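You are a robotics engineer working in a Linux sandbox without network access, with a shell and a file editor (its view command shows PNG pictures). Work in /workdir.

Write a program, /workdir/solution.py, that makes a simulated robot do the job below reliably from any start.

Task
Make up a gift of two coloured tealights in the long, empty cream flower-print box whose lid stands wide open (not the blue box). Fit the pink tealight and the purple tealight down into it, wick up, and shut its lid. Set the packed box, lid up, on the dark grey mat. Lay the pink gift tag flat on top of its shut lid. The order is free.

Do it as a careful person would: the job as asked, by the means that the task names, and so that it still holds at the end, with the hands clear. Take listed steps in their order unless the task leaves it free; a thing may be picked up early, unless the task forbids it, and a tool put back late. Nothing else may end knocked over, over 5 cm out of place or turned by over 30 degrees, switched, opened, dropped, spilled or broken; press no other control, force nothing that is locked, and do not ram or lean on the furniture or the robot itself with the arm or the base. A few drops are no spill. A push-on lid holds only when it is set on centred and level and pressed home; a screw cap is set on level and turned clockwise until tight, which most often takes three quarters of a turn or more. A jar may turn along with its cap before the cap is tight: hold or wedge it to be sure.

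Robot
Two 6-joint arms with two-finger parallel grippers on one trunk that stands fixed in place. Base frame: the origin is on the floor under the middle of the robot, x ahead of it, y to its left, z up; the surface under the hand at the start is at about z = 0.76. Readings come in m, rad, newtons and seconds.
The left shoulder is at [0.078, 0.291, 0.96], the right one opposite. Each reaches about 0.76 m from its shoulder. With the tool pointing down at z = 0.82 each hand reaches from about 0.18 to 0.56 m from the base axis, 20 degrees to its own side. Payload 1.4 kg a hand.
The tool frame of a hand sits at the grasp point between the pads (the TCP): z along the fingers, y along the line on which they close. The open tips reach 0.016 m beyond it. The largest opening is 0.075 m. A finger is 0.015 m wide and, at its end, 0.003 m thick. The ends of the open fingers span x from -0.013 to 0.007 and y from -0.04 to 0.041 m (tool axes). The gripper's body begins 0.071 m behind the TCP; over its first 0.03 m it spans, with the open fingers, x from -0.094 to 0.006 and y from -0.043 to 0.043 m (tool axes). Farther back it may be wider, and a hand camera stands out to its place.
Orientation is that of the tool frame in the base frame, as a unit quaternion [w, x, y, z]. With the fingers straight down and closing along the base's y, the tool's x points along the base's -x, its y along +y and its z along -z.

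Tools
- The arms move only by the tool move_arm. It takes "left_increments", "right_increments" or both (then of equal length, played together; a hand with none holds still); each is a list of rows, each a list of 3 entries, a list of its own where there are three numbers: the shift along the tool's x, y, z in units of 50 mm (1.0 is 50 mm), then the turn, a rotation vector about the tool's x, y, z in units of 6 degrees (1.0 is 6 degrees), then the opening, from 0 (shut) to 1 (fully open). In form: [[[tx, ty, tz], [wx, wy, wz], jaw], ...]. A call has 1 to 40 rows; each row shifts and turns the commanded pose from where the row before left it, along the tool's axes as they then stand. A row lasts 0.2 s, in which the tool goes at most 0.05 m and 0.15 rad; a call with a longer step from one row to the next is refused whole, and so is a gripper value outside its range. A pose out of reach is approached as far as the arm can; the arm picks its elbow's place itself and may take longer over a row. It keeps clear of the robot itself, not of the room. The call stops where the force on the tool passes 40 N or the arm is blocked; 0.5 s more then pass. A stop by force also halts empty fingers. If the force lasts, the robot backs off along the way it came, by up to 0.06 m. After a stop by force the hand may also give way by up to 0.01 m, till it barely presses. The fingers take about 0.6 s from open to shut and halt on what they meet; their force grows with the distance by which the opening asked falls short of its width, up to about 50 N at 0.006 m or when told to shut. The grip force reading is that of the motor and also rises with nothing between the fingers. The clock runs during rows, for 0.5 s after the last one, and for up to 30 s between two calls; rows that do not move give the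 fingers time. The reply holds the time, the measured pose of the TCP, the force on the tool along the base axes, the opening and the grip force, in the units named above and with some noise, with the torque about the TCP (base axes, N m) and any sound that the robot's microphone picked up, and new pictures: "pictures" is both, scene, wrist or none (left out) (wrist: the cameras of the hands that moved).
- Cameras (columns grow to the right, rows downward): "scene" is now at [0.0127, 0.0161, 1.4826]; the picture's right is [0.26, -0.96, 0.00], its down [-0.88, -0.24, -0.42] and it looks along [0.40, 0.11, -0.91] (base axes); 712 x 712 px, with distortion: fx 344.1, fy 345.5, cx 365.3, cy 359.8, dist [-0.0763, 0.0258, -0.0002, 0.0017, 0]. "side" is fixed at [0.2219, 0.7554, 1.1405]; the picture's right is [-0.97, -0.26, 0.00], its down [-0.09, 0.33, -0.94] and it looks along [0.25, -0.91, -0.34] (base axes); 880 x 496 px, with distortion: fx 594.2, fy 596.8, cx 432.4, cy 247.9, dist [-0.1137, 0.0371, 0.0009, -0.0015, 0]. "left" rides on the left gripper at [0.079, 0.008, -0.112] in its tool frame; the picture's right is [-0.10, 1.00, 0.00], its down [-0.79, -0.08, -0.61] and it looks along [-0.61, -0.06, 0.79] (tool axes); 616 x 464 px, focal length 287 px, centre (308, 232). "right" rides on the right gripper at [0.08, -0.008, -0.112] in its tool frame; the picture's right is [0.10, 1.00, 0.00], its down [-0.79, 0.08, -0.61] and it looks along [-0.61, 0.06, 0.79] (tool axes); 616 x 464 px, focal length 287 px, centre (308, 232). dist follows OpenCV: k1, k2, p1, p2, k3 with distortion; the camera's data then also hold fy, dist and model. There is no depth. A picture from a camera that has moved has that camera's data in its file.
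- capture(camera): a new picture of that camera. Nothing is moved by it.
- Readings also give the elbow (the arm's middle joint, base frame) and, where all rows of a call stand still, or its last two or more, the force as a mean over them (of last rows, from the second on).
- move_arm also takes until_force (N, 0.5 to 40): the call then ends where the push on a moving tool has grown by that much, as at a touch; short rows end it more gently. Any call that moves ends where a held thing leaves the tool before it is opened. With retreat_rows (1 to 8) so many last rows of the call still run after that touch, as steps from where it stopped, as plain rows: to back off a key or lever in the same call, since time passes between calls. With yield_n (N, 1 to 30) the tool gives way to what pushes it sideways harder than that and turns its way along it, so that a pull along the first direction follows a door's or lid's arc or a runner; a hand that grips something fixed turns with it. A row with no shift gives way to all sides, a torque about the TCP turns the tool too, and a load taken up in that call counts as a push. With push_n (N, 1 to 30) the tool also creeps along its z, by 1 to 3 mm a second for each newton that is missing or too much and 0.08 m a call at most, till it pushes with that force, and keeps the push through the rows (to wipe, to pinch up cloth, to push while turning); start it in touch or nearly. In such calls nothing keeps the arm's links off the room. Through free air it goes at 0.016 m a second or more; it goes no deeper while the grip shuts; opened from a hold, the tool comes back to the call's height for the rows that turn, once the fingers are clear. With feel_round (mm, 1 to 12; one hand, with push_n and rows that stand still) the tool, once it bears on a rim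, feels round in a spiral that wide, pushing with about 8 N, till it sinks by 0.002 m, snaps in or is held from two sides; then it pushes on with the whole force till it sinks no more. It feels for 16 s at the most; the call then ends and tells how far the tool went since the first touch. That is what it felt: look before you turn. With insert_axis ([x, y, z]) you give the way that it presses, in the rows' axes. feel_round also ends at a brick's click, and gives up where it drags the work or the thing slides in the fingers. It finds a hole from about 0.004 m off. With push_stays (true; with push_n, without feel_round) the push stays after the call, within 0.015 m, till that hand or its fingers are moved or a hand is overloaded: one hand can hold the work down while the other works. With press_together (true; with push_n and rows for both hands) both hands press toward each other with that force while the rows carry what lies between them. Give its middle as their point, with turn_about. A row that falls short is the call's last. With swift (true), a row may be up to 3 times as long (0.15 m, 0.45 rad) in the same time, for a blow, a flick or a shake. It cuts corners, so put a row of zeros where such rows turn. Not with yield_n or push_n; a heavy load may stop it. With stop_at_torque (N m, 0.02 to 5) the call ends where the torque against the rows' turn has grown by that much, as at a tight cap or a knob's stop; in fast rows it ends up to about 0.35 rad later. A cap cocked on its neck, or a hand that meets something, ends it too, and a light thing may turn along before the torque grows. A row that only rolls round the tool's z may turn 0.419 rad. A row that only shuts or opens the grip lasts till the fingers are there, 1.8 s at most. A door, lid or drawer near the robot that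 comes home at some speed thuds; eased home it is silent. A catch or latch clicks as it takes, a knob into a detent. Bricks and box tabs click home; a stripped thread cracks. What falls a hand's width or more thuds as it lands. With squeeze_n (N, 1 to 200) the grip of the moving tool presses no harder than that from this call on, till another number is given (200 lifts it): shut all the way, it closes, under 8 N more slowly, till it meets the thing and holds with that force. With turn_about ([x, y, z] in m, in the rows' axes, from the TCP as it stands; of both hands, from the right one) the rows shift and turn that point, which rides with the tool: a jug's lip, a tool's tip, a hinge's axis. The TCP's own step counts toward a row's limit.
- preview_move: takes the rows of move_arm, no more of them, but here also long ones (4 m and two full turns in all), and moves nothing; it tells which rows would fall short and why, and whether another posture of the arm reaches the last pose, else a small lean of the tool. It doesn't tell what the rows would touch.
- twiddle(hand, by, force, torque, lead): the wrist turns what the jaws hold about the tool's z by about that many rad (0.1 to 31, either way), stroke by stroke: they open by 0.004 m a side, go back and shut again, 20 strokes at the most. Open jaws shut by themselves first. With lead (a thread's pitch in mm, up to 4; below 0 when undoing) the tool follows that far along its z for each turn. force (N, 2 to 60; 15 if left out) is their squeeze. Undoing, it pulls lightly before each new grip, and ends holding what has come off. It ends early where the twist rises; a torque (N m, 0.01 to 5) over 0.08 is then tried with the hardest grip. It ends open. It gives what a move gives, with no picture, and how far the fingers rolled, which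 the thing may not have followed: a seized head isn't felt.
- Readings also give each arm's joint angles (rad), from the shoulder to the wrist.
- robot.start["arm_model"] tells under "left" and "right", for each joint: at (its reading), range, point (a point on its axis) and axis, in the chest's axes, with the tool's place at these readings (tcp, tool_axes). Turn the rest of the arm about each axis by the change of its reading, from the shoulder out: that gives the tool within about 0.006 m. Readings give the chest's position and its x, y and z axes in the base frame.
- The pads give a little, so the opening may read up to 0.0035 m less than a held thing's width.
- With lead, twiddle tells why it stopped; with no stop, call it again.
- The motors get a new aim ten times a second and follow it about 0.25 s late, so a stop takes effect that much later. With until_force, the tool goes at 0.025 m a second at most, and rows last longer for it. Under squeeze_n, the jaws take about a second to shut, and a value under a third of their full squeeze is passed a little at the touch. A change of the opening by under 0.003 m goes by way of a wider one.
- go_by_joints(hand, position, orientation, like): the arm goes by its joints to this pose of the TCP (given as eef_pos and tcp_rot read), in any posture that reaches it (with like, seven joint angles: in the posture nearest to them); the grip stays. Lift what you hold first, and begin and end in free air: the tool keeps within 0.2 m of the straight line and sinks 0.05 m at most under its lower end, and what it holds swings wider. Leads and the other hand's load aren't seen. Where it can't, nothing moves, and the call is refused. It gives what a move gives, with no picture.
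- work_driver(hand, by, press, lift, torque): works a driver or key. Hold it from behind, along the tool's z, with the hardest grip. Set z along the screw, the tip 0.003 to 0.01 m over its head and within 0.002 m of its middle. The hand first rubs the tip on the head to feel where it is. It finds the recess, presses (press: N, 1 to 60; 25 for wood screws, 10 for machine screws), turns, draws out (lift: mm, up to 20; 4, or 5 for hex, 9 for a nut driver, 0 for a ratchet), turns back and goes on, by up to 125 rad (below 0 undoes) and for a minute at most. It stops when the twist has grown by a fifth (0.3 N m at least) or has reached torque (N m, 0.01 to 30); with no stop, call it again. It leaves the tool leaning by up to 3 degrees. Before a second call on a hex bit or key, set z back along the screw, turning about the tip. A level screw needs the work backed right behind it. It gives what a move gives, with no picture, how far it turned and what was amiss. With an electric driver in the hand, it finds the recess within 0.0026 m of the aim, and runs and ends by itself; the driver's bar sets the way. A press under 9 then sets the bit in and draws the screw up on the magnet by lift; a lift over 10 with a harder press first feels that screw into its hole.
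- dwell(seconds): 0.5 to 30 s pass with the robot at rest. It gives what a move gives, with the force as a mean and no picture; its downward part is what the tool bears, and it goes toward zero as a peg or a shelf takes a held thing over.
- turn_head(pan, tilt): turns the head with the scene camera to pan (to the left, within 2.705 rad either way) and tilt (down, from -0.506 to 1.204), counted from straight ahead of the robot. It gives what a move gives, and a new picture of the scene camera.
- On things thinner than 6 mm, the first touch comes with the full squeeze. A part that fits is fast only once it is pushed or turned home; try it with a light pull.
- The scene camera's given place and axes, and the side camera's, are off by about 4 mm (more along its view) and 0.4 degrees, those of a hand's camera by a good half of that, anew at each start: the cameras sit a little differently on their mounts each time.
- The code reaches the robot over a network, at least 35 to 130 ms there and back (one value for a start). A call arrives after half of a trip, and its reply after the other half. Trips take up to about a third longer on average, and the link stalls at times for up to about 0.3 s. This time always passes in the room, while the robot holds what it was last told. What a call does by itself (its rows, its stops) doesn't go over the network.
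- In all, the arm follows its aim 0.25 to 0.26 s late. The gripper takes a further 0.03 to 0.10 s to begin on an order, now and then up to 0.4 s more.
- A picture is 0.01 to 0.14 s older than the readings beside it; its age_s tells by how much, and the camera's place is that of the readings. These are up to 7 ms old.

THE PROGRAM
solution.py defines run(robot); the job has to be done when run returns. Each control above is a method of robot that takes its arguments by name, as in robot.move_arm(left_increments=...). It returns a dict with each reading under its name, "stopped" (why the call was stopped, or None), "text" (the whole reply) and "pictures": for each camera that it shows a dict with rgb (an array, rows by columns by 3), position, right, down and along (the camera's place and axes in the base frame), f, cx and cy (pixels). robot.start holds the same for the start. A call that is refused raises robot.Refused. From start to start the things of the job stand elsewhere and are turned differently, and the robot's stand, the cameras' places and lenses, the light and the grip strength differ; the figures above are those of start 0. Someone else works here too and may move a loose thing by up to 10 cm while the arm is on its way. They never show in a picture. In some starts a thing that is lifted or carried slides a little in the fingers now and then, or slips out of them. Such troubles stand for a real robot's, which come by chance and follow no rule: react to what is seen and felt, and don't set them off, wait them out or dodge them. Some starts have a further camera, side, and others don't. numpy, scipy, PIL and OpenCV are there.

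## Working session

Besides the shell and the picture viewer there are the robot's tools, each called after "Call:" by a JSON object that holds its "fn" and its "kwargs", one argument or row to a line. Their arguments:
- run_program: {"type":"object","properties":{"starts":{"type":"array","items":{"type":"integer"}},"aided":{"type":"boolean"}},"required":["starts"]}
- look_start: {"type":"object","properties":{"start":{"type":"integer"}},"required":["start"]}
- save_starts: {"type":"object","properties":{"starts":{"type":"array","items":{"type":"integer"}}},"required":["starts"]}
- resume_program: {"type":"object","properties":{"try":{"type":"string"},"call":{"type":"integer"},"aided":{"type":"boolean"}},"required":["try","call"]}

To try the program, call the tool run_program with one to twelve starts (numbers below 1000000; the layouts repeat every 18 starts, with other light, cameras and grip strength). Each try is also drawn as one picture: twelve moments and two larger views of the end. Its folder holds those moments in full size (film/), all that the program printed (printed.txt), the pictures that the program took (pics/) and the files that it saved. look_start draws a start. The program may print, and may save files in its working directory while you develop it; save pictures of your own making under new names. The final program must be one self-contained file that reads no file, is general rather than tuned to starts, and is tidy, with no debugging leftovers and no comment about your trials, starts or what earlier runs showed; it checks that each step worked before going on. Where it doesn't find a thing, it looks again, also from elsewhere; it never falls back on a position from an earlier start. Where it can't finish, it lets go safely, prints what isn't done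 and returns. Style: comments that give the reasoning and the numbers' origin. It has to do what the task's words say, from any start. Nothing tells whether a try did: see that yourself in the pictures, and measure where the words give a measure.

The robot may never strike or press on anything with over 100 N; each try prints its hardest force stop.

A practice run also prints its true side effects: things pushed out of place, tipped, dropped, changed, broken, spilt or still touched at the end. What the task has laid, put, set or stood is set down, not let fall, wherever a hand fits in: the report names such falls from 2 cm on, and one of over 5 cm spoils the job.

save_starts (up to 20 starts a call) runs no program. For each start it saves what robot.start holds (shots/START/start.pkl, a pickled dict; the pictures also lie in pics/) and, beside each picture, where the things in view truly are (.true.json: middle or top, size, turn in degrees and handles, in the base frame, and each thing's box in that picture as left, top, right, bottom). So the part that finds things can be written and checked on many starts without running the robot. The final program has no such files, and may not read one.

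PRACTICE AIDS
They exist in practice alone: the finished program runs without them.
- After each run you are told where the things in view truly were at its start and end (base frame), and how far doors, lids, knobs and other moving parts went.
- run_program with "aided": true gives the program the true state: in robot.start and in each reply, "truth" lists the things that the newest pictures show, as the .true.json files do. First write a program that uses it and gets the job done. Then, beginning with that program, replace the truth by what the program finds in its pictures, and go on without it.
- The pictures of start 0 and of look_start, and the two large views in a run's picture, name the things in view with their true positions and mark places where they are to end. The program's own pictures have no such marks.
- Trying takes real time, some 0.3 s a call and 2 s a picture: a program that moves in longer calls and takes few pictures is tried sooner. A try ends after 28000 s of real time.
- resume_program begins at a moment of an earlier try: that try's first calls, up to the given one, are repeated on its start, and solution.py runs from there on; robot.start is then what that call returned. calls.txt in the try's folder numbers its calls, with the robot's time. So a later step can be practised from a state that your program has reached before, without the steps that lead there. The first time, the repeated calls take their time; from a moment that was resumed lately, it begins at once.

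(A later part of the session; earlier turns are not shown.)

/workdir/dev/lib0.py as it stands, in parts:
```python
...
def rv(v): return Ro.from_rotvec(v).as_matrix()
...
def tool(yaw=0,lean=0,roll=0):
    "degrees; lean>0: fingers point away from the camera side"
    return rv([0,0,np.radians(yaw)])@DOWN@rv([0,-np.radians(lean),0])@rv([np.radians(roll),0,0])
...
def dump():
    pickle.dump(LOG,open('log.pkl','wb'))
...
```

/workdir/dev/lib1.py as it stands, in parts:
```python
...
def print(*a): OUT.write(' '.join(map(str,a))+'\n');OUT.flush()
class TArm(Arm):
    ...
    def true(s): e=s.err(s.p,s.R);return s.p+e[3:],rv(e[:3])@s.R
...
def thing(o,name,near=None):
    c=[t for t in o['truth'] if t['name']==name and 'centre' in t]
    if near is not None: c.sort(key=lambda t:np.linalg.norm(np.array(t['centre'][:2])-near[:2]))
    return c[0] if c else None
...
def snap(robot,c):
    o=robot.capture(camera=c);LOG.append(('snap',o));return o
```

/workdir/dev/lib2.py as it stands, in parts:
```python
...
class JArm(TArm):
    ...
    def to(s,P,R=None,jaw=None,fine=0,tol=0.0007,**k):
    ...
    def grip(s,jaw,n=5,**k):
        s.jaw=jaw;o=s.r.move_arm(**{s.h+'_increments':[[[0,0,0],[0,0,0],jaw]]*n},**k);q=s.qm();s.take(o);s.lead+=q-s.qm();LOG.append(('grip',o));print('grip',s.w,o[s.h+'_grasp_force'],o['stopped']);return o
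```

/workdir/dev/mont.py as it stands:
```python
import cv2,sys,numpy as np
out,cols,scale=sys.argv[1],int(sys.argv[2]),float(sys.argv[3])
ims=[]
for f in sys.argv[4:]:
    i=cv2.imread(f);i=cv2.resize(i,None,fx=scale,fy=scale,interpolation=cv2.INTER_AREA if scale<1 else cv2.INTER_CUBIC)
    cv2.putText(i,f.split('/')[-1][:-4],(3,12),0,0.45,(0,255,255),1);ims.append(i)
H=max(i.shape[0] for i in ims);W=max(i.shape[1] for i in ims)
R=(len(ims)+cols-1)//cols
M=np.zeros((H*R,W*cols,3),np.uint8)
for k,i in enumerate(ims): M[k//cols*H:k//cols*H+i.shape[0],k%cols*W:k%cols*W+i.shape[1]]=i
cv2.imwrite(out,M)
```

```bash
cd /workdir; python3 dev/mont.py v/a.png 2 1.0 runs/008_start0/pics/018_right.png runs/008_start0/pics/019_left.png runs/008_start0/pics/022_right.png runs/008_start0/pics/023_left.png; head -40 runs/008_start0/out.txt | cut -c1-230
```

```text
line     t=1.8 l err=[-0.6  1.2 -1.7] dR=[ 0.4 -0.1 -0.2] want=[-690. -267.  565. -497.  -41. -671.] moved=[-690. -267.  573. -505.  -37. -674.] lead=[-2. -9. -1.  4. -8. -0.] f=[ 2.8 -0.3  2.4] w=0.0749 
line     t=5.0 r err=[-2.1 -3.7  2.3] dR=[ 0.1 -0.1 -0.3] want=[1029.  540. -317. -691.  140.  873.] moved=[1025.  520. -293. -698.  140.  873.] lead=[  7.  29. -31.   3.   4.   4.] f=[-9.3 -5.1  0.1] w=0.049 
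line     t=8.1 l err=[ 0.7 -1.6 -0.6] dR=[-0.2 -0.2  0.3] want=[  380.   731.  -704.    59.  -230. -1025.] moved=[  381.   731.  -702.    51.  -232. -1018.] lead=[  1.   9.  -9.  12.  -6. -11.] f=[-8.4  0.9 -0.1] w=0.0749 
==== off 0 dz 0
line     t=9.1 r err=[3.  1.3 1.9] dR=[ 0.1 -0.2 -0.3] want=[-15. 113. -49. -64.  -7. -18.] moved=[-16. 121. -68. -56.  -6. -14.] lead=[ -1.  16.   1. -13.  -5.  -7.] f=[-7.5 -4.2  1.5] w=0.0471 
line     t=11.6 r err=[4.5 2.1 2.5] dR=[ 0.4 -0.8  0.3] want=[   2.   64.   72. -131.   -1.   -3.] moved=[   2.   66.   59. -138.   -3.   -9.] lead=[-1. 14. 19. -5. -3. -1.] f=[2.2 1.8 3.3] w=0.0471 
  fine   t=12.8 r err=[3.9 2.7 2.1] dR=[ 0.5 -0.8  0.3] want=[ 1. -2.  8. 10.  3.  7.] moved=[ 2. -2.  3. -3.  2.  3.] lead=[-2. 14. 23. 17.  4.  8.] f=[-3.2 -1.9  3.7] w=0.047 
  fine   t=14.0 r err=[3.9 2.5 2.1] dR=[ 0.3 -0.8  0. ] want=[-1. -0.  3. 16.  1.  4.] moved=[0. 0. 2. 0. 1. 2.] lead=[-2. 14. 19. 28.  4. 10.] f=[-1.7 -1.8  2. ] w=0.047 
grip 0.0001 25.4 None
line     t=20.3 r err=[-3.9 -2.  -8. ] dR=[-0.9  1.4  0.3] want=[ -2. -86. -63. 152. -11.  -6.] moved=[  0. -68. -68. 169.  -9.  -7.] lead=[ -2. -27.  -1. -12.  -7.  -3.] f=[-0.8  0.2 -1.7] w=0.0001 
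   ## held: along -116.9 across -35.7 foot 0.765 tilt 0 | box [0.485, 0.055, 0.774] yaw 99.0 tilt 0 lid 120.3
hold [42.7385  4.2615 37.7519]
UNREACH (array([0.616 , 1.2937, 0.2402, 1.3557, 1.6506, 0.4833]), np.float64(-0.02856448573421544))
line     t=22.0 r err=[-13.5 -17.9   2.1] dR=[ 1.1 -2.  -0. ] want=[   80.   563. -1212.   837.   -66.   103.] moved=[   70.   484. -1087.   751.   -64.    91.] lead=[  12.   70. -132.   91.   -9.   16.] f=[-7.4 -6.   0.8] w=0.000
UNREACH (array([0.6164, 1.3186, 0.2402, 1.3306, 1.6507, 0.4837]), np.float64(-0.024877986182112344))
line     t=24.1 r err=[-27.5 -18.6 -31.2] dR=[-1.7  2.4  0.1] want=[  11.  104. -125.   61.   -2.   13.] moved=[ 12.  64.  54. -26.  -4.  12.] lead=[   5.   64. -197.   83.   -7.   11.] f=[ 8.9  6.6 -1.6] w=0.0001 
  fine   t=25.3 r err=[-39.8 -27.8 -45.3] dR=[-4.1  6.1  0.2] want=[  -1.   40. -179.   87.    2.    1.] moved=[ -2.  35. -14.  56.   0.  -1.] lead=[   6.   -4. -183.   27.   -5.   12.] f=[ 5.1  3.3 -1.6] w=0.0001 STOP stopped in 
  fine   t=27.0 r err=[-46.5 -32.3 -52.8] dR=[-5.2  7.5  0.2] want=[  -0.    5. -165.   31.    2.    1.] moved=[  2. -12.  52.  -9.   0.   0.] lead=[  -2.    8. -224.   36.    2.    1.] f=[ 8.8  6.3 -1.3] w=0.0001 STOP stopped in 
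UNREACH (array([0.6167, 1.3375, 0.2402, 1.3116, 1.6507, 0.484 ]), np.float64(-0.022335251906734577))
line     t=28.7 r err=[-43.2 -31.4 -37.6] dR=[-4.7  7.   0. ] want=[  -0.   35. -217.   23.    2.    3.] moved=[ -4.   4. -24.   7.  -1.   1.] lead=[   4.   22. -200.   11.    3.    6.] f=[-12.4  -8.8   0.3] w=0.0001 STOP stopped 
   ## dip: along -117.4 across -25.7 foot 0.765 tilt 0 | box [0.475, 0.054, 0.786] yaw 99.0 tilt 46 lid 135.0
UNREACH (array([0.61  , 1.3408, 0.2402, 1.3078, 1.6495, 0.4774]), np.float64(-0.029719996887520028))
line     t=31.1 r err=[-56.4 -35.8 -46.6] dR=[-5.7  8.4 -0.1] want=[  -5.   35. -193.   10.    1.   -6.] moved=[ 0. 20. -7. 15.  0.  0.] lead=[  -7.    6. -193.   -9.    1.  -10.] f=[ 8.7  6.4 -0.2] w=0.0001 STOP stopped in row 8 
   ## push: along -117.3 across -26.7 foot 0.765 tilt 0 | box [0.476, 0.054, 0.786] yaw 99.0 tilt 46 lid 135.0
UNREACH (array([0.6099, 1.358 , 0.2402, 1.2904, 1.6495, 0.4773]), np.float64(-0.028052237048321826))
line     t=32.4 r err=[-54.1 -33.9 -32. ] dR=[-5.1  7.5  0.1] want=[  -5.   31. -186.  -20.    1.   -7.] moved=[  0. -10.   3.  -8.   0.   0.] lead=[  -7.   32. -196.  -17.    1.  -10.] f=[ 8.3  5.8 -1.1] w=0.0001 STOP stopped in 
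   ## down: along -117.1 across -27.7 foot 0.765 tilt 0 | box [0.477, 0.054, 0.786] yaw 99.0 tilt 48 lid 135.0
grip 0.0449 0.1 None
   ## open: along -117.6 across -29.9 foot 0.765 tilt 0 | box [0.477, 0.055, 0.786] yaw 100.0 tilt 52 lid 135.0
UNREACH (array([0.6086, 1.2702, 0.2402, 1.3789, 1.6492, 0.476 ]), np.float64(-0.040851192726957586))
line     t=35.2 r err=[-53.8 -33.4 -81.4] dR=[-4.9  7.4 -0. ] want=[  -6.  -30. -184.   84.    1.   -7.] moved=[ 0. 18. -2. 11.  0.  0.] lead=[  -8.  -57. -189.   69.    1.  -10.] f=[-3.1 -1.6 -1.7] w=0.0449 STOP stopped in row 2 
   ## UP: along -117.4 across -30.9 foot 0.765 tilt 0 | box [0.478, 0.055, 0.786] yaw 100.0 tilt 50 lid 135.0
==== off 3 dz 0
line     t=37.0 r err=[-0.8  0.1  0.3] dR=[ 0.1 -0.1  0.1] want=[ -47. -691. 1224. -902.   80.  -70.] moved=[ -45. -695. 1231. -906.   80.  -70.] lead=[-4. -5. -0. -0.  4. -4.] f=[ 7.2  4.8 -1.6] w=0.0468 
line     t=39.4 r err=[ 7.3 -1.3  6.9] dR=[ 0.3 -1.9 -0.3] want=[   1.   82.   46. -125.    1.    2.] moved=[  -5.   66.   52. -147.   14.   -5.] lead=[ 2. 25.  1. 18. -9.  3.] f=[-0.1 -0.1  2.1] w=0.0468 
  fine   t=41.2 r err=[ 1.8 -0.5  2.6] dR=[ 0.4 -0.5 -0.1] want=[  6.  15.  -5.  22. -13.   7.] moved=[  1.   6.   0.  12. -16.   5.] lead=[  7.  33. -12.  22.  -5.   6.] f=[ 1.7 -0.2  1.6] w=0.0468 
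  fine   t=42.3 r err=[ 1.6 -0.7  2. ] dR=[ 0.  -0.6 -0. ] want=[ 4.  9. -9. 13.  3.  1.] moved=[ 4.  3. -3.  6.  7.  0.] lead=[  6.  30. -18.  19.  -0.   7.] f=[-4.  -3.2  3. ] w=0.0468 
grip 0.0348 12.2 None
line     t=46.7 r err=[-4.  -1.1 -4.2] dR=[-0.5  0.9 -0.2] want=[ -1. -89. -72. 167.  -8.   1.] moved=[  2. -82. -68. 176.  -6.   7.] lead=[  3. -16. -22.   3.  -7.   1.] f=[-1.8 -2.  -2.5] w=0.0348 
   ## held: along -115.3 across -35.7 foot 0.808 tilt 2 | box [0.476, 0.055, 0.787] yaw 101.0 tilt 61 lid 133.5
```

View /workdir/v/a.png

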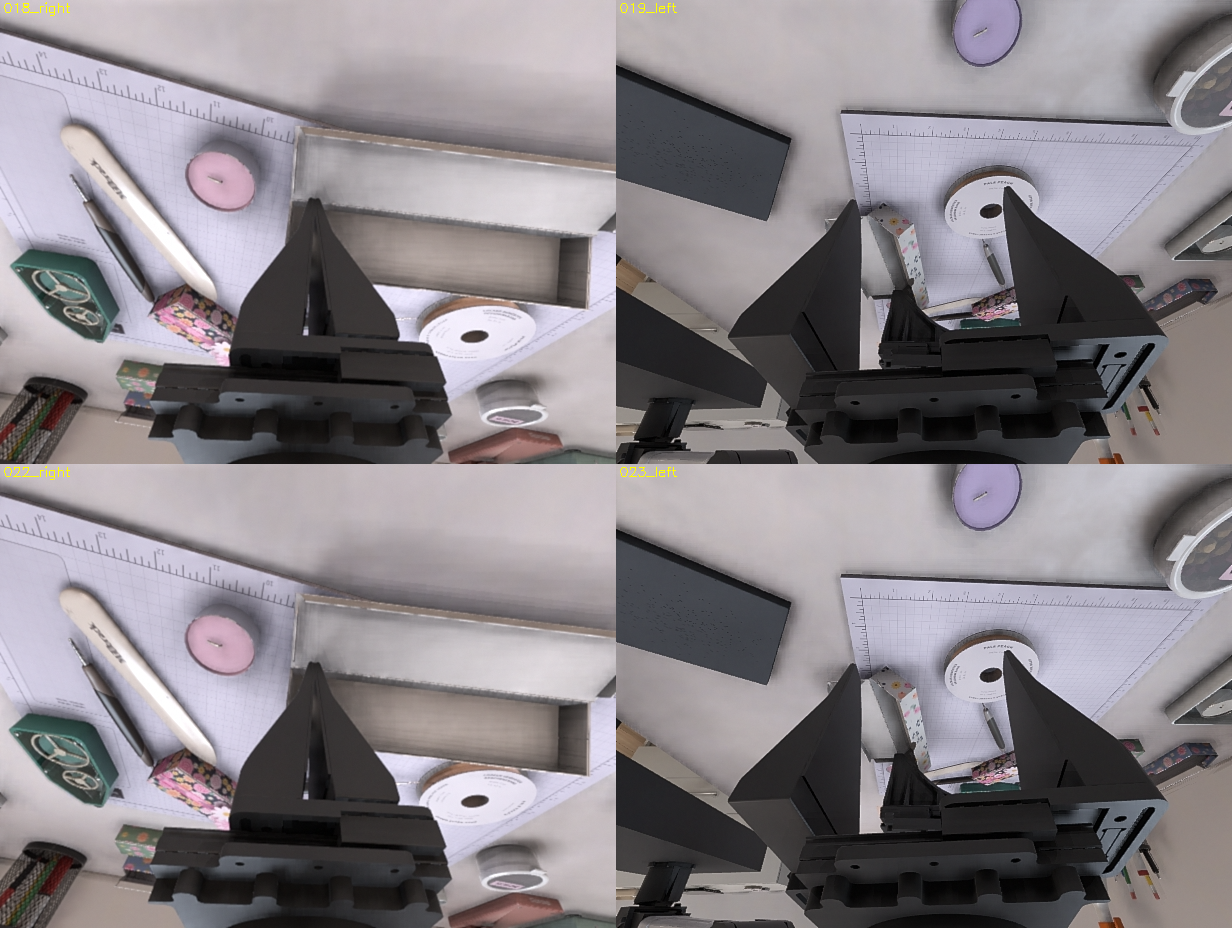

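```bash
cd /workdir; cat > dev/lib3.py <<'EOF'
Z=np.array([0,0,1.])
def boxframe(o):
    b=thing(o,'flowered gift box');a=np.radians(b['yaw']);return np.array(b['centre']),np.array([np.cos(a),np.sin(a),0]),np.array([np.sin(a),-np.cos(a),0]),b
def rel(o,near,txt):
    bc,u,v,b=boxframe(o);t=thing(o,'tealight',near);d=np.array(t['centre'])-bc
    print(f"   ## {txt}: along {d@u*1000:.1f} across {d@v*1000:.1f} foot {t['foot_top_z'][0]} tilt {t['tilt']} | box {b['centre']} yaw {b['yaw']} tilt {b['tilt']} lid {thing(o,'flowered gift box lid')['now']}");return np.array(t['centre'])
def boxsay(o,txt):
    bc,u,v,b=boxframe(o);print(f"   ## {txt}: box {b['centre']} yaw {b['yaw']} tilt {b['tilt']} z {b['foot_top_z']} lid {thing(o,'flowered gift box lid')['now']}")
EOF
cat > dev/e8.py <<'EOF'
def run(robot):
    L=JArm(robot,'left',0);R=JArm(robot,'right',0)
    bc,u,v,b=boxframe(robot.start)
    Rp=tool(9,8);tip=bc+u*0.0805+v*0.002;tip[2]=0.771;g=tip-Rp@[0.001,0,0.016]
    L.to(g+Z*0.08,Rp,jaw=0.3,pictures='wrist');L.to(g+Z*0.025,step=0.02,pictures='wrist');o=L.to(g,step=0.008,pictures='wrist');boxsay(o,'down')
    o=L.grip(0,6,squeeze_n=20,pictures='wrist');boxsay(o,'pinched')
    o=L.to(g+Z*0.025,step=0.008,pictures='both');boxsay(o,'lifted')
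    D=rv(Z*np.radians(21));g2=np.array([0.312,0.18,0.778])+D@(g-bc)
    o=L.to(g2+Z*0.02,D@Rp,step=0.02,pictures='both');boxsay(o,'carried')
    o=L.to(g2,step=0.005,pictures='wrist');boxsay(o,'set')
    o=L.grip(0.25,4,pictures='wrist');boxsay(o,'open')
    o=L.to(g2+Z*0.08,step=0.015,pictures='both');boxsay(o,'up')
    c=np.array([0.516,0.274,0.767]);Rp=tool(0,18);g=c+Z*0.0-Rp@[0,0,0.016]-Z*0.001
    L.to(g+Z*0.08,Rp,jaw=0.85);L.to(g,step=0.008);L.grip(0,6,squeeze_n=12)
    o=L.to(g+Z*0.07,step=0.015,pictures='both')
    dump()
EOF
cat > mk.sh <<'EOF'
#!/bin/sh
cat dev/lib0.py dev/cal.py dev/lib1.py dev/lib2.py dev/lib3.py dev/$1.py > solution.py
EOF
chmod +x mk.sh; ./mk.sh e8
```

```text
(no output)
```

Call:
{"fn": "run_program", "kwargs": {
  "starts": [0],
  "aided": true
}}

```text
start 0: the program ran to its end; ended at 28 s after 13 calls; force stops 0; side effects: spare tealight is still touched; picture: runs/009_start0/film.png
truly, at the start (base frame, m): tealight middle [0.5, -0.063, 0.772], turned -110.0 degrees; flowered gift box top [0.485, 0.055, 0.766], turned 99.0 degrees; tealight middle [0.516, 0.274, 0.767], turned -159.0 degrees; flowered gift box lid middle [0.455, 0.05, 0.805], turned to 120.2 degrees (shut 0.0, open 135.0); flowered gift box middle [0.485, 0.055, 0.774], turned 99.0 degrees; piercing mat top [0.312, 0.18, 0.769], turned 148.0 degrees; chipboard tag middle [0.333, -0.18, 0.761], turned 6.0 degrees; piercing mat middle [0.312, 0.18, 0.764], turned 152.0 degrees; peach paper sheet middle [0.495, -0.4, 0.76], its own corners [[0.417, -0.298, 0.761], [0.425, -0.508, 0.76], [0.573, -0.502, 0.76], [0.565, -0.293, 0.76]], 100% lying open; powdered tag middle [0.455, -0.625, 0.761], turned -85.0 degrees; ribbon middle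 [0.55, 0.137, 0.771], its own corners [[0.52, 0.152, 0.776], [0.52, 0.152, 0.767], [0.531, 0.107, 0.767], [0.53, 0.107, 0.776]], 13% lying open; peach ribbon spool middle [0.552, 0.137, 0.771], turned -90.0 degrees; chipboard tag middle [0.465, 0.4, 0.761], turned -82.0 degrees; grid pad middle [0.57, 0.002, 0.762], turned -90.0 degrees; paper piercer middle [0.582, 0.034, 0.77], turned -64.0 degrees; rubber stamp middle [0.63, -0.44, 0.773], turned -80.0 degrees
truly, at the end (base frame, m): tealight middle [0.5, -0.063, 0.772], turned -110.0 degrees; flowered gift box top [0.31, 0.183, 0.77], turned 120.0 degrees; tealight middle [0.515, 0.277, 0.833], turned -159.0 degrees; flowered gift box lid middle [0.282, 0.166, 0.807], turned to 128.7 degrees (shut 0.0, open 135.0); flowered gift box middle [0.31, 0.183, 0.778], turned 120.0 degrees; piercing mat top [0.312, 0.18, 0.769], turned 148.0 degrees; chipboard tag middle [0.333, -0.18, 0.761], turned 6.0 degrees; chipboard tag middle [0.465, 0.4, 0.761], turned -82.0 degrees; chipboard tag middle [0.54, 0.41, 0.761], turned -96.0 degrees; bead pot lid middle [0.66, 0.257, 0.784], turned -90.0 degrees; peach ribbon spool middle [0.552, 0.137, 0.771], turned -90.0 degrees; ribbon middle [0.55, 0.137, 0.771], its own corners [[0.52, 0.152, 0.776], [0.52, 0.152, 0.767], [0.531, 0.107, 0.767], [0.53, 0.107, 0.776]], 13% lying open; bead pot middle [0.663, 0.257, 0.773], turned -90.0 degrees; piercing mat middle [0.312, 0.18, 0.764], turned 152.0 degrees; paper piercer middle [0.582, 0.034, 0.77], turned -64.0 degrees; peach paper sheet middle [0.495, -0.4, 0.76], its own corners [[0.417, -0.298, 0.761], [0.425, -0.508, 0.76], [0.573, -0.502, 0.76], [0.565, -0.293, 0.76]], 100% lying open
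truly, parts that move: flowered gift box lid turns from 0 (shut) to 135 (open) degrees: 120.2 at the start, 120.2 to 128.7 on the way, 128.7 at the end
```

```bash
cd /workdir; sed 's/want=.*f=/f=/' runs/009_start0/out.txt | cut -c1-200; cat runs/009_start0/calls.txt | cut -c1-100; ls runs/009_start0/pics/*.png | xargs -n1 basename | tr '\n' ' '; python3 dev/mont.py v/a.png 3 0.75 runs/009_start0/pics/00[124678]_left.png runs/009_start0/pics/009_left.png runs/009_start0/pics/013_left.png runs/009_start0/pics/003_left.png
```

```text
line     t=1.8 l err=[ 0.8 -0.2 -1.4] dR=[-0.3 -0.4 -0. ] f=[-9.4  2.6  0.3] w=0.0225 
line     t=3.1 l err=[-0.3  0.1  2. ] dR=[ 0.1 -0.2  0.2] f=[-0.8  0.3  2.1] w=0.0225 
line     t=4.6 l err=[ 0.7 -0.1 -2.6] dR=[ 0.1  0.1 -0.1] f=[ 5.  -2.9  0.6] w=0.0225 
   ## down: box [0.485, 0.055, 0.774] yaw 99.0 tilt 0 z [0.765, 0.784] lid 120.5
grip 0.0009 22.4 None
   ## pinched: box [0.485, 0.057, 0.774] yaw 99.0 tilt 0 z [0.765, 0.784] lid 126.3
line     t=8.7 l err=[ 0.5 -1.  -1.6] dR=[-0.1  0.6  0.1] f=[ 0.6 -0.4 -2.9] w=0.0009 
   ## lifted: box [0.486, 0.057, 0.801] yaw 99.0 tilt 0 z [0.791, 0.811] lid 126.3
line     t=11.8 l err=[ 0.1 -1.3  0.4] dR=[-0.1 -0.8 -0.2] f=[ 3.1 -0.6 -0.7] w=0.0009 
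   ## carried: box [0.312, 0.18, 0.802] yaw 120.0 tilt 1 z [0.792, 0.813] lid 126.4
line     t=13.5 l err=[-1.7  0.6 -0.4] dR=[0.2 0.  0.1] f=[-2.7 -0.7  2.8] w=0.0009 
   ## set: box [0.31, 0.182, 0.781] yaw 120.0 tilt 1 z [0.772, 0.791] lid 126.4
grip 0.0187 0.0 None
   ## open: box [0.31, 0.183, 0.778] yaw 120.0 tilt 0 z [0.769, 0.788] lid 128.7
line     t=17.0 l err=[-0.3  1.5  0.8] dR=[ 0.  -0.1  0.2] f=[ 0.3  0.  -2. ] w=0.0187 
   ## up: box [0.31, 0.183, 0.778] yaw 120.0 tilt 0 z [0.769, 0.788] lid 128.7
line     t=19.1 l err=[1.5 0.3 2.1] dR=[ 0.  -0.3  0.1] f=[-8.6  0.4 -1.2] w=0.0634 
line     t=21.9 l err=[1.1 0.5 1.1] dR=[-0.1 -0.1 -0.1] f=[-0.5  0.   2.5] w=0.0634 
grip 0.035 9.0 None
line     t=27.4 l err=[-0.2  0.4 -3.5] dR=[-0.2  0.4 -0.1] f=[-0.7  0.2 -2.3] w=0.035 
1 1.8 s move_arm
2 3.1 s move_arm
3 4.6 s move_arm
4 7.3 s move_arm
5 8.7 s move_arm
6 11.8 s move_arm
7 13.5 s move_arm
8 15.1 s move_arm
9 17.0 s move_arm
10 19.1 s move_arm
11 21.9 s move_arm
12 25.8 s move_arm
13 27.4 s move_arm
000_left.png 000_right.png 000_scene.png 000_side.png 001_left.png 002_left.png 003_left.png 004_left.png 006_left.png 006_scene.png 007_left.png 007_scene.png 008_left.png 009_left.png 010_left.png 010_scene.png 015_left.png 015_scene.png [ WARN:0@0.060] global loadsave.cpp:275 findDecoder imread_('runs/009_start0/pics/013_left.png'): can't open/read file: check file path/integrity
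Traceback (most recent call last):
  File "/workdir/dev/mont.py", line 5, in <module>
    i=cv2.imread(f);i=cv2.resize(i,None,fx=scale,fy=scale,interpolation=cv2.INTER_AREA if scale<1 else cv2.INTER_CUBIC)
                      ~~~~~~~~~~^^^^^^^^^^^^^^^^^^^^^^^^^^^^^^^^^^^^^^^^^^^^^^^^^^^^^^^^^^^^^^^^^^^^^^^^^^^^^^^^^^^^^^^
cv2.error: OpenCV(4.12.0) /io/opencv/modules/imgproc/src/resize.cpp:4208: error: (-215:Assertion failed) !ssize.empty() in function 'resize'
```

View /workdir/v/a.png

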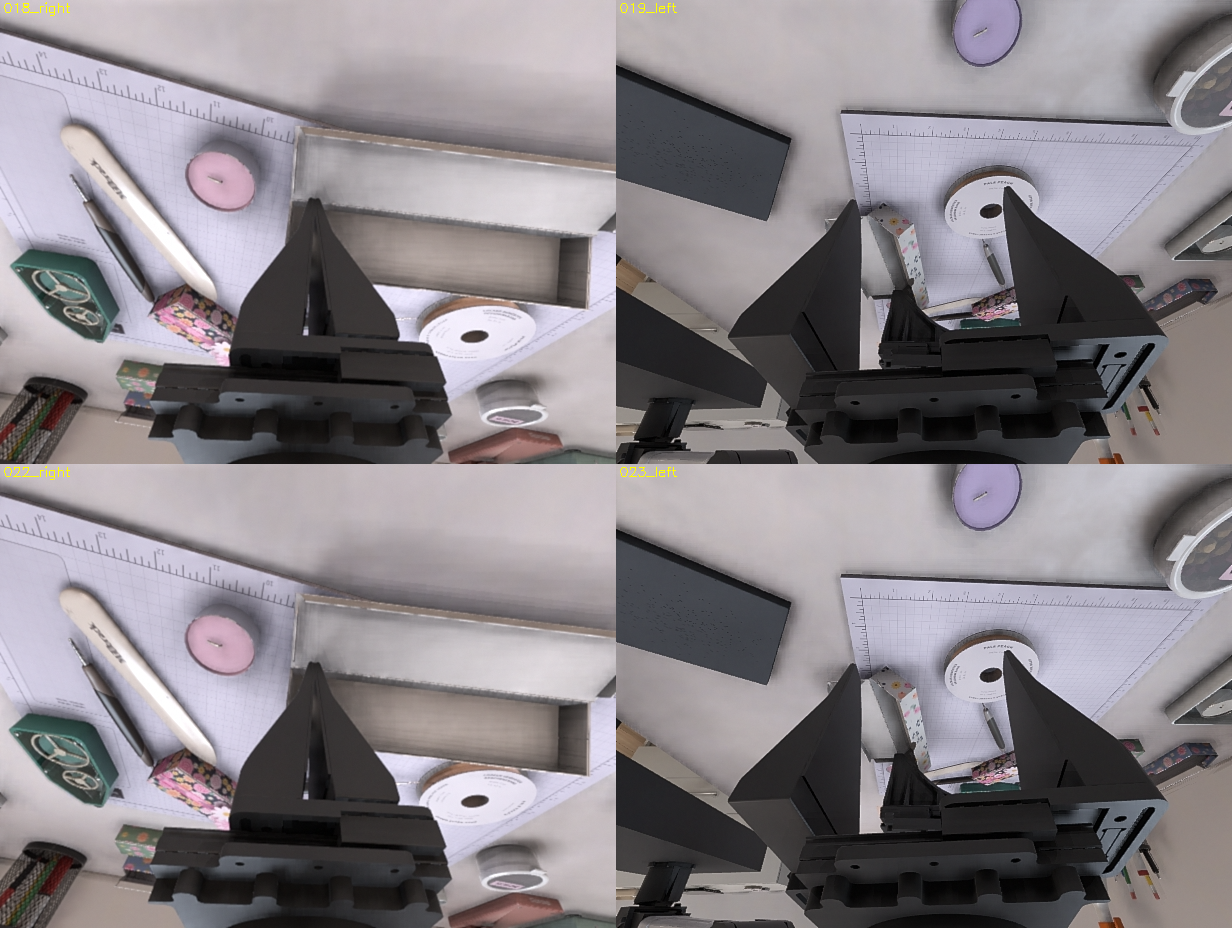

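```bash
cd /workdir; python3 dev/mont.py v/a.png 2 0.9 runs/009_start0/pics/00[136]_left.png runs/009_start0/pics/010_left.png
```

```text
(no output)
```

View /workdir/v/a.png

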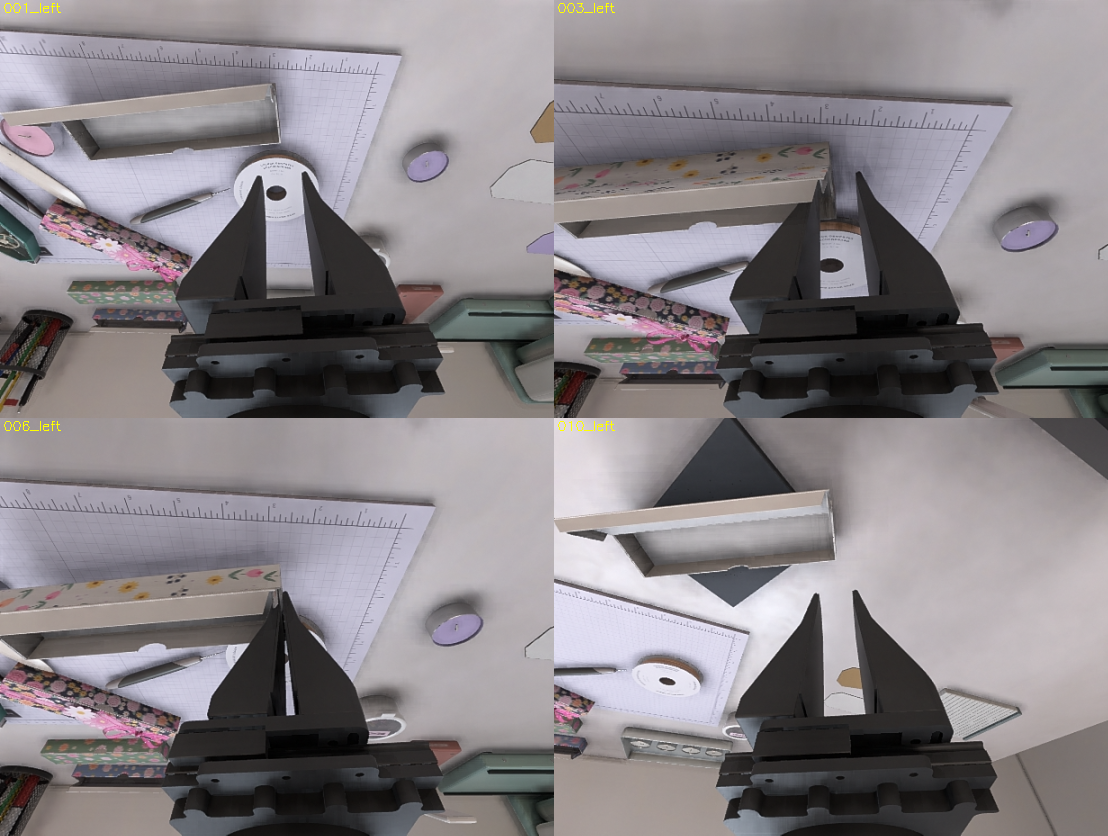

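```bash
cd /workdir; cat > dev/e9.py <<'EOF'
def run(robot):
    L=JArm(robot,'left',0);L.jaw=0;L.RR=tool(0,18)
    o=snap(robot,'left');P,RR=L.true()
    o=L.to([0.30,0.22,0.86],tool(30,18),pictures='wrist');
    trials=[('T',0,0),('T',4,0),('T',-4,0),('T',0,2.5),('T',0,-2.5),('R',0,0),('R',3,0),('R',-3,0),('R',5,0),('R',-5,0)]
    for m,off,dz in trials:
        print('====',m,off,dz)
        P,RR=L.true();t=np.array(thing(o,'tealight',P)['centre']);hold=RR.T@(t-P)
        bc,u,v,b=boxframe(o);R0=tool(b['yaw']-90,18)
        if b['tilt']>5:break
        def pose(th,a,h):
            D=rv(u*np.radians(th)) if m=='T' else rv(v*np.radians(th))
            low=D@((v if m=='T' else -u)*0.018-Z*0.0075)
            e=bc+u*(0.03 if m=='T' else 0.012)+v*(a+off)/1000;e[2]=0.788+(dz-h)/1000
            return e-low-D@R0@hold,D@R0
        if m=='T':
            L.to(*pose(18,12,-20),step=0.02);L.to(*pose(18,12,-6),step=0.004,fine=1,tol=0.0015)
            o=L.to(*pose(18,12,5.5),step=0.004,pictures='wrist');rel(o,L.P,'dip')
            o=L.to(*pose(18,23,5.5),step=0.004,pictures='wrist');rel(o,L.P,'push')
            o=L.to(*pose(3,26,6.5),step=0.004,pictures='wrist');rel(o,L.P,'level')
            o=L.to(*pose(3,26,14),step=0.004,pictures='wrist');rel(o,L.P,'down')
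        else:
            L.to(*pose(28,0,-20),step=0.02);L.to(*pose(28,0,-6),step=0.004,fine=1,tol=0.0015)
            o=L.to(*pose(28,0,6),step=0.003,pictures='wrist');rel(o,L.P,'dip')
            o=L.to(*pose(28,0,14),step=0.003,pictures='wrist');rel(o,L.P,'down')
        o=L.to(L.P+Z*0.04,step=0.005,pictures='wrist');rel(o,L.P,'UP')
    dump()
EOF
./mk.sh e9
```

```text
(no output)
```

Call:
{"fn": "resume_program", "kwargs": {
  "try": "runs/009_start0",
  "call": 13,
  "aided": true
}}

```text
start 0: the program ran to its end; ended at 135 s after 71 calls; force stops 0; side effects: spare tealight is still touched; picture: runs/010_start0/film.png
truly, at the start (base frame, m): tealight middle [0.5, -0.063, 0.772], turned -110.0 degrees; flowered gift box top [0.485, 0.055, 0.766], turned 99.0 degrees; tealight middle [0.516, 0.274, 0.767], turned -159.0 degrees; flowered gift box lid middle [0.455, 0.05, 0.805], turned to 120.2 degrees (shut 0.0, open 135.0); flowered gift box middle [0.485, 0.055, 0.774], turned 99.0 degrees; piercing mat top [0.312, 0.18, 0.769], turned 148.0 degrees; chipboard tag middle [0.333, -0.18, 0.761], turned 6.0 degrees; piercing mat middle [0.312, 0.18, 0.764], turned 152.0 degrees; peach paper sheet middle [0.495, -0.4, 0.76], its own corners [[0.417, -0.298, 0.761], [0.425, -0.508, 0.76], [0.573, -0.502, 0.76], [0.565, -0.293, 0.76]], 100% lying open; powdered tag middle [0.455, -0.625, 0.761], turned -85.0 degrees; ribbon middle [0.55, 0.137, 0.771], its own corners [[0.52, 0.152, 0.776], [0.52, 0.152, 0.767], [0.531, 0.107, 0.767], [0.53, 0.107, 0.776]], 13% lying open; peach ribbon spool middle [0.552, 0.137, 0.771], turned -90.0 degrees; chipboard tag middle [0.465, 0.4, 0.761], turned -82.0 degrees; grid pad middle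 [0.57, 0.002, 0.762], turned -90.0 degrees; paper piercer middle [0.582, 0.034, 0.77], turned -64.0 degrees; rubber stamp middle [0.63, -0.44, 0.773], turned -80.0 degrees
truly, at the end (base frame, m): tealight middle [0.5, -0.063, 0.772], turned -110.0 degrees; flowered gift box top [0.313, 0.185, 0.77], turned 119.0 degrees; tealight middle [0.298, 0.203, 0.825], turned -149.0 degrees; flowered gift box lid middle [0.283, 0.168, 0.805], turned to 134.5 degrees (shut 0.0, open 135.0); flowered gift box middle [0.313, 0.185, 0.778], turned 119.0 degrees; piercing mat top [0.312, 0.18, 0.769], turned 148.0 degrees; chipboard tag middle [0.333, -0.18, 0.761], turned 6.0 degrees; piercing mat middle [0.312, 0.18, 0.764], turned 152.0 degrees; ribbon middle [0.55, 0.137, 0.771], its own corners [[0.52, 0.152, 0.776], [0.52, 0.152, 0.767], [0.531, 0.107, 0.767], [0.53, 0.107, 0.776]], 13% lying open; peach ribbon spool middle [0.552, 0.137, 0.771], turned -90.0 degrees; chipboard tag middle [0.465, 0.4, 0.761], turned -82.0 degrees; peach paper sheet middle [0.495, -0.4, 0.76], its own corners [[0.417, -0.298, 0.761], [0.425, -0.508, 0.76], [0.573, -0.502, 0.76], [0.565, -0.293, 0.76]], 100% lying open; powdered tag middle [0.455, -0.625, 0.761], turned -85.0 degrees; chipboard tag middle [0.54, 0.41, 0.761], turned -96.0 degrees; grid pad middle [0.57, 0.002, 0.762], turned -90.0 degrees; paper piercer middle [0.582, 0.034, 0.77], turned -64.0 degrees
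truly, parts that move: flowered gift box lid turns from 0 (shut) to 135 (open) degrees: 120.2 at the start, 120.2 to 135 on the way, 134.5 at the end
```

```bash
cd /workdir; grep -E "##|====|UNRE" runs/010_start0/out.txt | cut -c1-130;  sed 's/want=.*f=/f=/' runs/010_start0/out.txt | grep -v "##" | head -16 | cut -c1-100
```

```text
==== T 0 0
   ## dip: along 30.2 across -2.2 foot 0.782 tilt 18 | box [0.31, 0.183, 0.778] yaw 120.0 tilt 0 lid 128.7
   ## push: along 29.9 across 3.4 foot 0.783 tilt 18 | box [0.313, 0.185, 0.778] yaw 118.0 tilt 0 lid 135.0
   ## level: along 30.0 across 4.6 foot 0.787 tilt 2 | box [0.315, 0.186, 0.779] yaw 116.0 tilt 2 lid 135.0
   ## down: along 29.1 across 4.2 foot 0.776 tilt 15 | box [0.318, 0.187, 0.784] yaw 116.0 tilt 17 lid 134.3
   ## UP: along 29.5 across 3.3 foot 0.812 tilt 14 | box [0.315, 0.185, 0.778] yaw 116.0 tilt 0 lid 135.0
==== T 4 0
   ## dip: along 30.4 across 1.5 foot 0.79 tilt 1 | box [0.315, 0.185, 0.778] yaw 116.0 tilt 0 lid 135.0
   ## push: along 30.5 across 12.7 foot 0.789 tilt 1 | box [0.315, 0.185, 0.778] yaw 116.0 tilt 0 lid 135.0
   ## level: along 31.0 across 14.0 foot 0.78 tilt 14 | box [0.316, 0.185, 0.779] yaw 116.0 tilt 4 lid 135.0
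   ## down: along 30.1 across 11.3 foot 0.776 tilt 18 | box [0.321, 0.187, 0.786] yaw 116.0 tilt 26 lid 132.4
   ## UP: along 27.4 across 10.0 foot 0.809 tilt 16 | box [0.316, 0.184, 0.778] yaw 116.0 tilt 0 lid 135.0
==== T -4 0
   ## dip: along 28.6 across -3.9 foot 0.788 tilt 1 | box [0.314, 0.184, 0.782] yaw 116.0 tilt 11 lid 135.0
   ## push: along 27.8 across 4.6 foot 0.788 tilt 1 | box [0.316, 0.184, 0.778] yaw 116.0 tilt 0 lid 135.0
   ## level: along 27.8 across 6.9 foot 0.777 tilt 17 | box [0.317, 0.185, 0.781] yaw 116.0 tilt 10 lid 135.0
   ## down: along 27.8 across 4.6 foot 0.768 tilt 32 | box [0.316, 0.185, 0.779] yaw 116.0 tilt 4 lid 134.1
   ## UP: along 27.8 across 4.6 foot 0.804 tilt 34 | box [0.316, 0.185, 0.778] yaw 116.0 tilt 0 lid 135.0
==== T 0 2.5
   ## dip: along 30.0 across 0.2 foot 0.783 tilt 19 | box [0.316, 0.185, 0.778] yaw 116.0 tilt 0 lid 135.0
   ## push: along 30.9 across 7.3 foot 0.783 tilt 19 | box [0.316, 0.185, 0.778] yaw 116.0 tilt 0 lid 135.0
   ## level: along 30.5 across 10.4 foot 0.774 tilt 34 | box [0.316, 0.185, 0.778] yaw 116.0 tilt 0 lid 135.0
   ## down: along 32.7 across 8.2 foot 0.769 tilt 35 | box [0.317, 0.185, 0.78] yaw 116.0 tilt 6 lid 134.2
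   ## UP: along 29.2 across 10.9 foot 0.804 tilt 36 | box [0.316, 0.185, 0.778] yaw 116.0 tilt 0 lid 135.0
==== T 0 -2.5
   ## dip: along 29.9 across -2.1 foot 0.777 tilt 21 | box [0.316, 0.185, 0.78] yaw 116.0 tilt 5 lid 135.0
   ## push: along 30.5 across 8.2 foot 0.777 tilt 21 | box [0.316, 0.185, 0.778] yaw 116.0 tilt 0 lid 135.0
   ## level: along 31.4 across 6.4 foot 0.768 tilt 36 | box [0.317, 0.186, 0.779] yaw 116.0 tilt 3 lid 134.6
   ## down: along 31.8 across 5.5 foot 0.766 tilt 39 | box [0.317, 0.185, 0.778] yaw 116.0 tilt 0 lid 134.7
   ## UP: along 30.5 across 8.2 foot 0.797 tilt 39 | box [0.317, 0.185, 0.778] yaw 116.0 tilt 0 lid 134.7
==== R 0 0
   ## dip: along 24.6 across -0.2 foot 0.774 tilt 49 | box [0.317, 0.185, 0.778] yaw 116.0 tilt 0 lid 134.7
   ## down: along 24.6 across -0.2 foot 0.766 tilt 49 | box [0.317, 0.185, 0.778] yaw 116.0 tilt 0 lid 134.7
   ## UP: along 25.5 across 0.6 foot 0.803 tilt 49 | box [0.316, 0.185, 0.778] yaw 117.0 tilt 0 lid 134.8
==== R 3 0
   ## dip: along 28.2 across -0.2 foot 0.772 tilt 49 | box [0.316, 0.185, 0.778] yaw 117.0 tilt 0 lid 134.8
   ## down: along 24.6 across 2.4 foot 0.767 tilt 49 | box [0.316, 0.185, 0.778] yaw 117.0 tilt 0 lid 134.8
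   ## UP: along 26.8 across 2.4 foot 0.804 tilt 48 | box [0.316, 0.185, 0.778] yaw 117.0 tilt 0 lid 134.8
==== R -3 0
   ## dip: along 25.1 across -2.9 foot 0.772 tilt 49 | box [0.315, 0.185, 0.781] yaw 117.0 tilt 7 lid 134.6
   ## down: along 26.4 across -1.1 foot 0.768 tilt 48 | box [0.314, 0.184, 0.782] yaw 117.0 tilt 10 lid 135.0
   ## UP: along 25.1 across 0.2 foot 0.804 tilt 49 | box [0.313, 0.185, 0.778] yaw 119.0 tilt 0 lid 134.9
==== R 5 0
   ## dip: along 28.1 across 3.0 foot 0.773 tilt 49 | box [0.313, 0.185, 0.778] yaw 119.0 tilt 0 lid 134.9
   ## down: along 25.4 across 3.8 foot 0.767 tilt 49 | box [0.313, 0.185, 0.779] yaw 119.0 tilt 3 lid 134.7
   ## UP: along 27.6 across 3.9 foot 0.803 tilt 48 | box [0.313, 0.185, 0.778] yaw 119.0 tilt 0 lid 135.0
==== R -5 0
   ## dip: along 27.9 across -2.8 foot 0.772 tilt 48 | box [0.309, 0.183, 0.785] yaw 119.0 tilt 20 lid 134.5
   ## down: along 28.4 across -3.7 foot 0.772 tilt 48 | box [0.31, 0.183, 0.784] yaw 119.0 tilt 19 lid 134.5
   ## UP: along 23.5 across -5.3 foot 0.803 tilt 48 | box [0.313, 0.185, 0.778] yaw 119.0 tilt 0 lid 134.5
line     t=29.5 l err=[ 0.5 -2.8  5.6] dR=[-0.4 -1.   0.3] f=[ 4.7 -1.8  0.5] w=0.0352 
==== T 0 0
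line     t=30.8 l err=[ 1.7 -2.6  3.7] dR=[-0.4 -0.8  0.2] f=[-2.  -0.2  1.2] w=0.0352 
line     t=32.4 l err=[0.5 1.  1.2] dR=[-0.1 -0.2  0. ] f=[ 2.1 -1.5  1.3] w=0.0352 
  fine   t=33.3 l err=[-0.5  0.4 -0.1] dR=[-0.1  0.1 -0.1] f=[-0.1 -0.5  1.1] w=0.0352 
line     t=34.5 l err=[-0.8 -0.4 -0.1] dR=[-0.   0.3  0.1] f=[0.4 0.  1.4] w=0.0352 
line     t=36.0 l err=[-0.6  0.5  1.4] dR=[0.2 0.3 0.1] f=[-3.  -0.4  0.6] w=0.0352 
line     t=38.8 l err=[3.1 1.3 4.9] dR=[ 0.2 -0.9  0.1] f=[ 4.   0.4 -0.8] w=0.0352 
line     t=40.3 l err=[4.1 0.3 5.6] dR=[ 0.  -1.5  0.1] f=[-0.3  1.8  4.8] w=0.0352 
line     t=42.4 l err=[ 1.1 -1.6  1.1] dR=[-0.3 -0.2  0.1] f=[ 1.   0.6 -1.9] w=0.0352 
==== T 4 0
line     t=43.6 l err=[ 1.1 -2.2  1.6] dR=[-0.2 -0.1  0. ] f=[-6.   0.7 -0.3] w=0.0352 
line     t=45.1 l err=[-0.1  2.6  1.1] dR=[ 0.1 -0.2  0. ] f=[ 2.1 -2.2  1.4] w=0.0352 
  fine   t=46.1 l err=[ 0.1  1.2 -0.4] dR=[ 0.1  0.1 -0.2] f=[-2.8  1.2  1.1] w=0.0352 
line     t=47.4 l err=[0.1 0.2 1.3] dR=[0.  0.1 0.3] f=[ 0.6 -0.3  1.5] w=0.0352 
line     t=48.6 l err=[0.5 1.6 0.6] dR=[ 0.1  0.3 -0.1] f=[-3.6 -0.1  0.9] w=0.0352 
```

```bash
cd /workdir; cat > dev/e10.py <<'EOF'
def run(robot):
    L=JArm(robot,'left',0);L.jaw=0;L.RR=tool(0,18);PL=18
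    o=L.to([0.30,0.22,0.86],tool(30,18),pictures='wrist');
    for m,off,dz in TRIALS:
        print('====',m,off,dz)
        P,RR=L.true();t=np.array(thing(o,'tealight',P)['centre']);hold=RR.T@(t-P);print('hold',hold*1000)
        bc,u,v,b=boxframe(o);R0=tool(b['yaw']-90,PL)
        if b['tilt']>5:break
        def pose(a,h):
            D=rv(u*np.radians(13)) if m=='T' else rv(v*np.radians(28))
            low=D@((v if m=='T' else -u)*0.018-Z*0.0075)
            e=bc+u*(0.03 if m=='T' else 0.012)+v*(a+off)/1000;e[2]=0.788+(dz-h)/1000
            return e-low-D@R0@hold,D@R0
        if m=='T':
            L.to(*pose(13,-20),step=0.02);L.to(*pose(13,-6),step=0.004,fine=1,tol=0.0015)
            o=L.to(*pose(13,4),step=0.004,pictures='wrist');rel(o,L.P,'dip')
            o=L.to(*pose(23,4),step=0.004,pictures='wrist');rel(o,L.P,'push')
            o=L.to(*pose(24,26),step=0.004,pictures='wrist');rel(o,L.P,'down')
        else:
            L.to(*pose(0,-20),step=0.02);L.to(*pose(0,-6),step=0.004,fine=1,tol=0.0015)
            o=L.to(*pose(0,15),step=0.003,pictures='wrist');rel(o,L.P,'down')
        L.grip(0.62,3)
        o=L.to(L.P-L.RR[:,2]*0.04,step=0.008,pictures='wrist');c=rel(o,L.P,'UP')
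        bc,u,v,b=boxframe(o);Rp=tool(b['yaw']-90,PL);g=c-Rp@[0,0,0.016]-Z*0.0
        L.to(g+Z*0.035,Rp,jaw=0.7,step=0.02);L.to(g,step=0.006,fine=1,tol=0.0015);L.grip(0,6,squeeze_n=12)
        o=L.to(g+Z*0.04,step=0.005,pictures='wrist');rel(o,L.P,'re-picked')
        if L.w<0.03 or thing(o,'tealight',L.P)['tilt']>6:break
    dump()
EOF
./mk.sh e10; echo "TRIALS=[('T',0,0),('T',3,0),('T',-3,0),('T',0,2),('T',0,-2),('R',0,0),('R',2,0),('R',-2,0),('R',3.5,0),('R',-3.5,0),('R',5,0)]" >> solution.py
```

```text
(no output)
```

Call:
{"fn": "resume_program", "kwargs": {
  "try": "runs/009_start0",
  "call": 13,
  "aided": true
}}

```text
start 0: the program ran to its end; ended at 248 s after 126 calls; force stops 0; side effects: spare tealight is still touched; picture: runs/011_start0/film.png
truly, at the start (base frame, m): tealight middle [0.5, -0.063, 0.772], turned -110.0 degrees; flowered gift box top [0.485, 0.055, 0.766], turned 99.0 degrees; tealight middle [0.516, 0.274, 0.767], turned -159.0 degrees; flowered gift box lid middle [0.455, 0.05, 0.805], turned to 120.2 degrees (shut 0.0, open 135.0); flowered gift box middle [0.485, 0.055, 0.774], turned 99.0 degrees; piercing mat top [0.312, 0.18, 0.769], turned 148.0 degrees; chipboard tag middle [0.333, -0.18, 0.761], turned 6.0 degrees; piercing mat middle [0.312, 0.18, 0.764], turned 152.0 degrees; peach paper sheet middle [0.495, -0.4, 0.76], its own corners [[0.417, -0.298, 0.761], [0.425, -0.508, 0.76], [0.573, -0.502, 0.76], [0.565, -0.293, 0.76]], 100% lying open; powdered tag middle [0.455, -0.625, 0.761], turned -85.0 degrees; ribbon middle [0.55, 0.137, 0.771], its own corners [[0.52, 0.152, 0.776], [0.52, 0.152, 0.767], [0.531, 0.107, 0.767], [0.53, 0.107, 0.776]], 13% lying open; peach ribbon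 spool middle [0.552, 0.137, 0.771], turned -90.0 degrees; chipboard tag middle [0.465, 0.4, 0.761], turned -82.0 degrees; grid pad middle [0.57, 0.002, 0.762], turned -90.0 degrees; paper piercer middle [0.582, 0.034, 0.77], turned -64.0 degrees; rubber stamp middle [0.63, -0.44, 0.773], turned -80.0 degrees
truly, at the end (base frame, m): tealight middle [0.5, -0.063, 0.772], turned -110.0 degrees; flowered gift box top [0.331, 0.197, 0.769], turned 101.0 degrees; tealight middle [0.327, 0.23, 0.819], turned -136.0 degrees; flowered gift box lid middle [0.297, 0.19, 0.805], turned to 135.0 degrees (shut 0.0, open 135.0); flowered gift box middle [0.331, 0.197, 0.778], turned 101.0 degrees; piercing mat top [0.312, 0.18, 0.769], turned 148.0 degrees; chipboard tag middle [0.333, -0.18, 0.761], turned 6.0 degrees; piercing mat middle [0.312, 0.18, 0.764], turned 152.0 degrees; chipboard tag middle [0.465, 0.4, 0.761], turned -82.0 degrees; ribbon middle [0.55, 0.137, 0.771], its own corners [[0.52, 0.152, 0.776], [0.52, 0.152, 0.767], [0.531, 0.107, 0.767], [0.53, 0.107, 0.776]], 13% lying open; peach ribbon spool middle [0.552, 0.137, 0.771], turned -90.0 degrees; peach paper sheet middle [0.495, -0.4, 0.76], its own corners [[0.417, -0.298, 0.761], [0.425, -0.508, 0.76], [0.573, -0.502, 0.76], [0.565, -0.293, 0.76]], 100% lying open; chipboard tag middle [0.54, 0.41, 0.761], turned -96.0 degrees; powdered tag middle [0.455, -0.625, 0.761], turned -85.0 degrees; paper piercer middle [0.582, 0.034, 0.77], turned -64.0 degrees; grid pad middle [0.57, 0.002, 0.762], turned -90.0 degrees
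truly, parts that move: flowered gift box lid turns from 0 (shut) to 135 (open) degrees: 120.2 at the start, 120.2 to 135 on the way, 135 at the end
```

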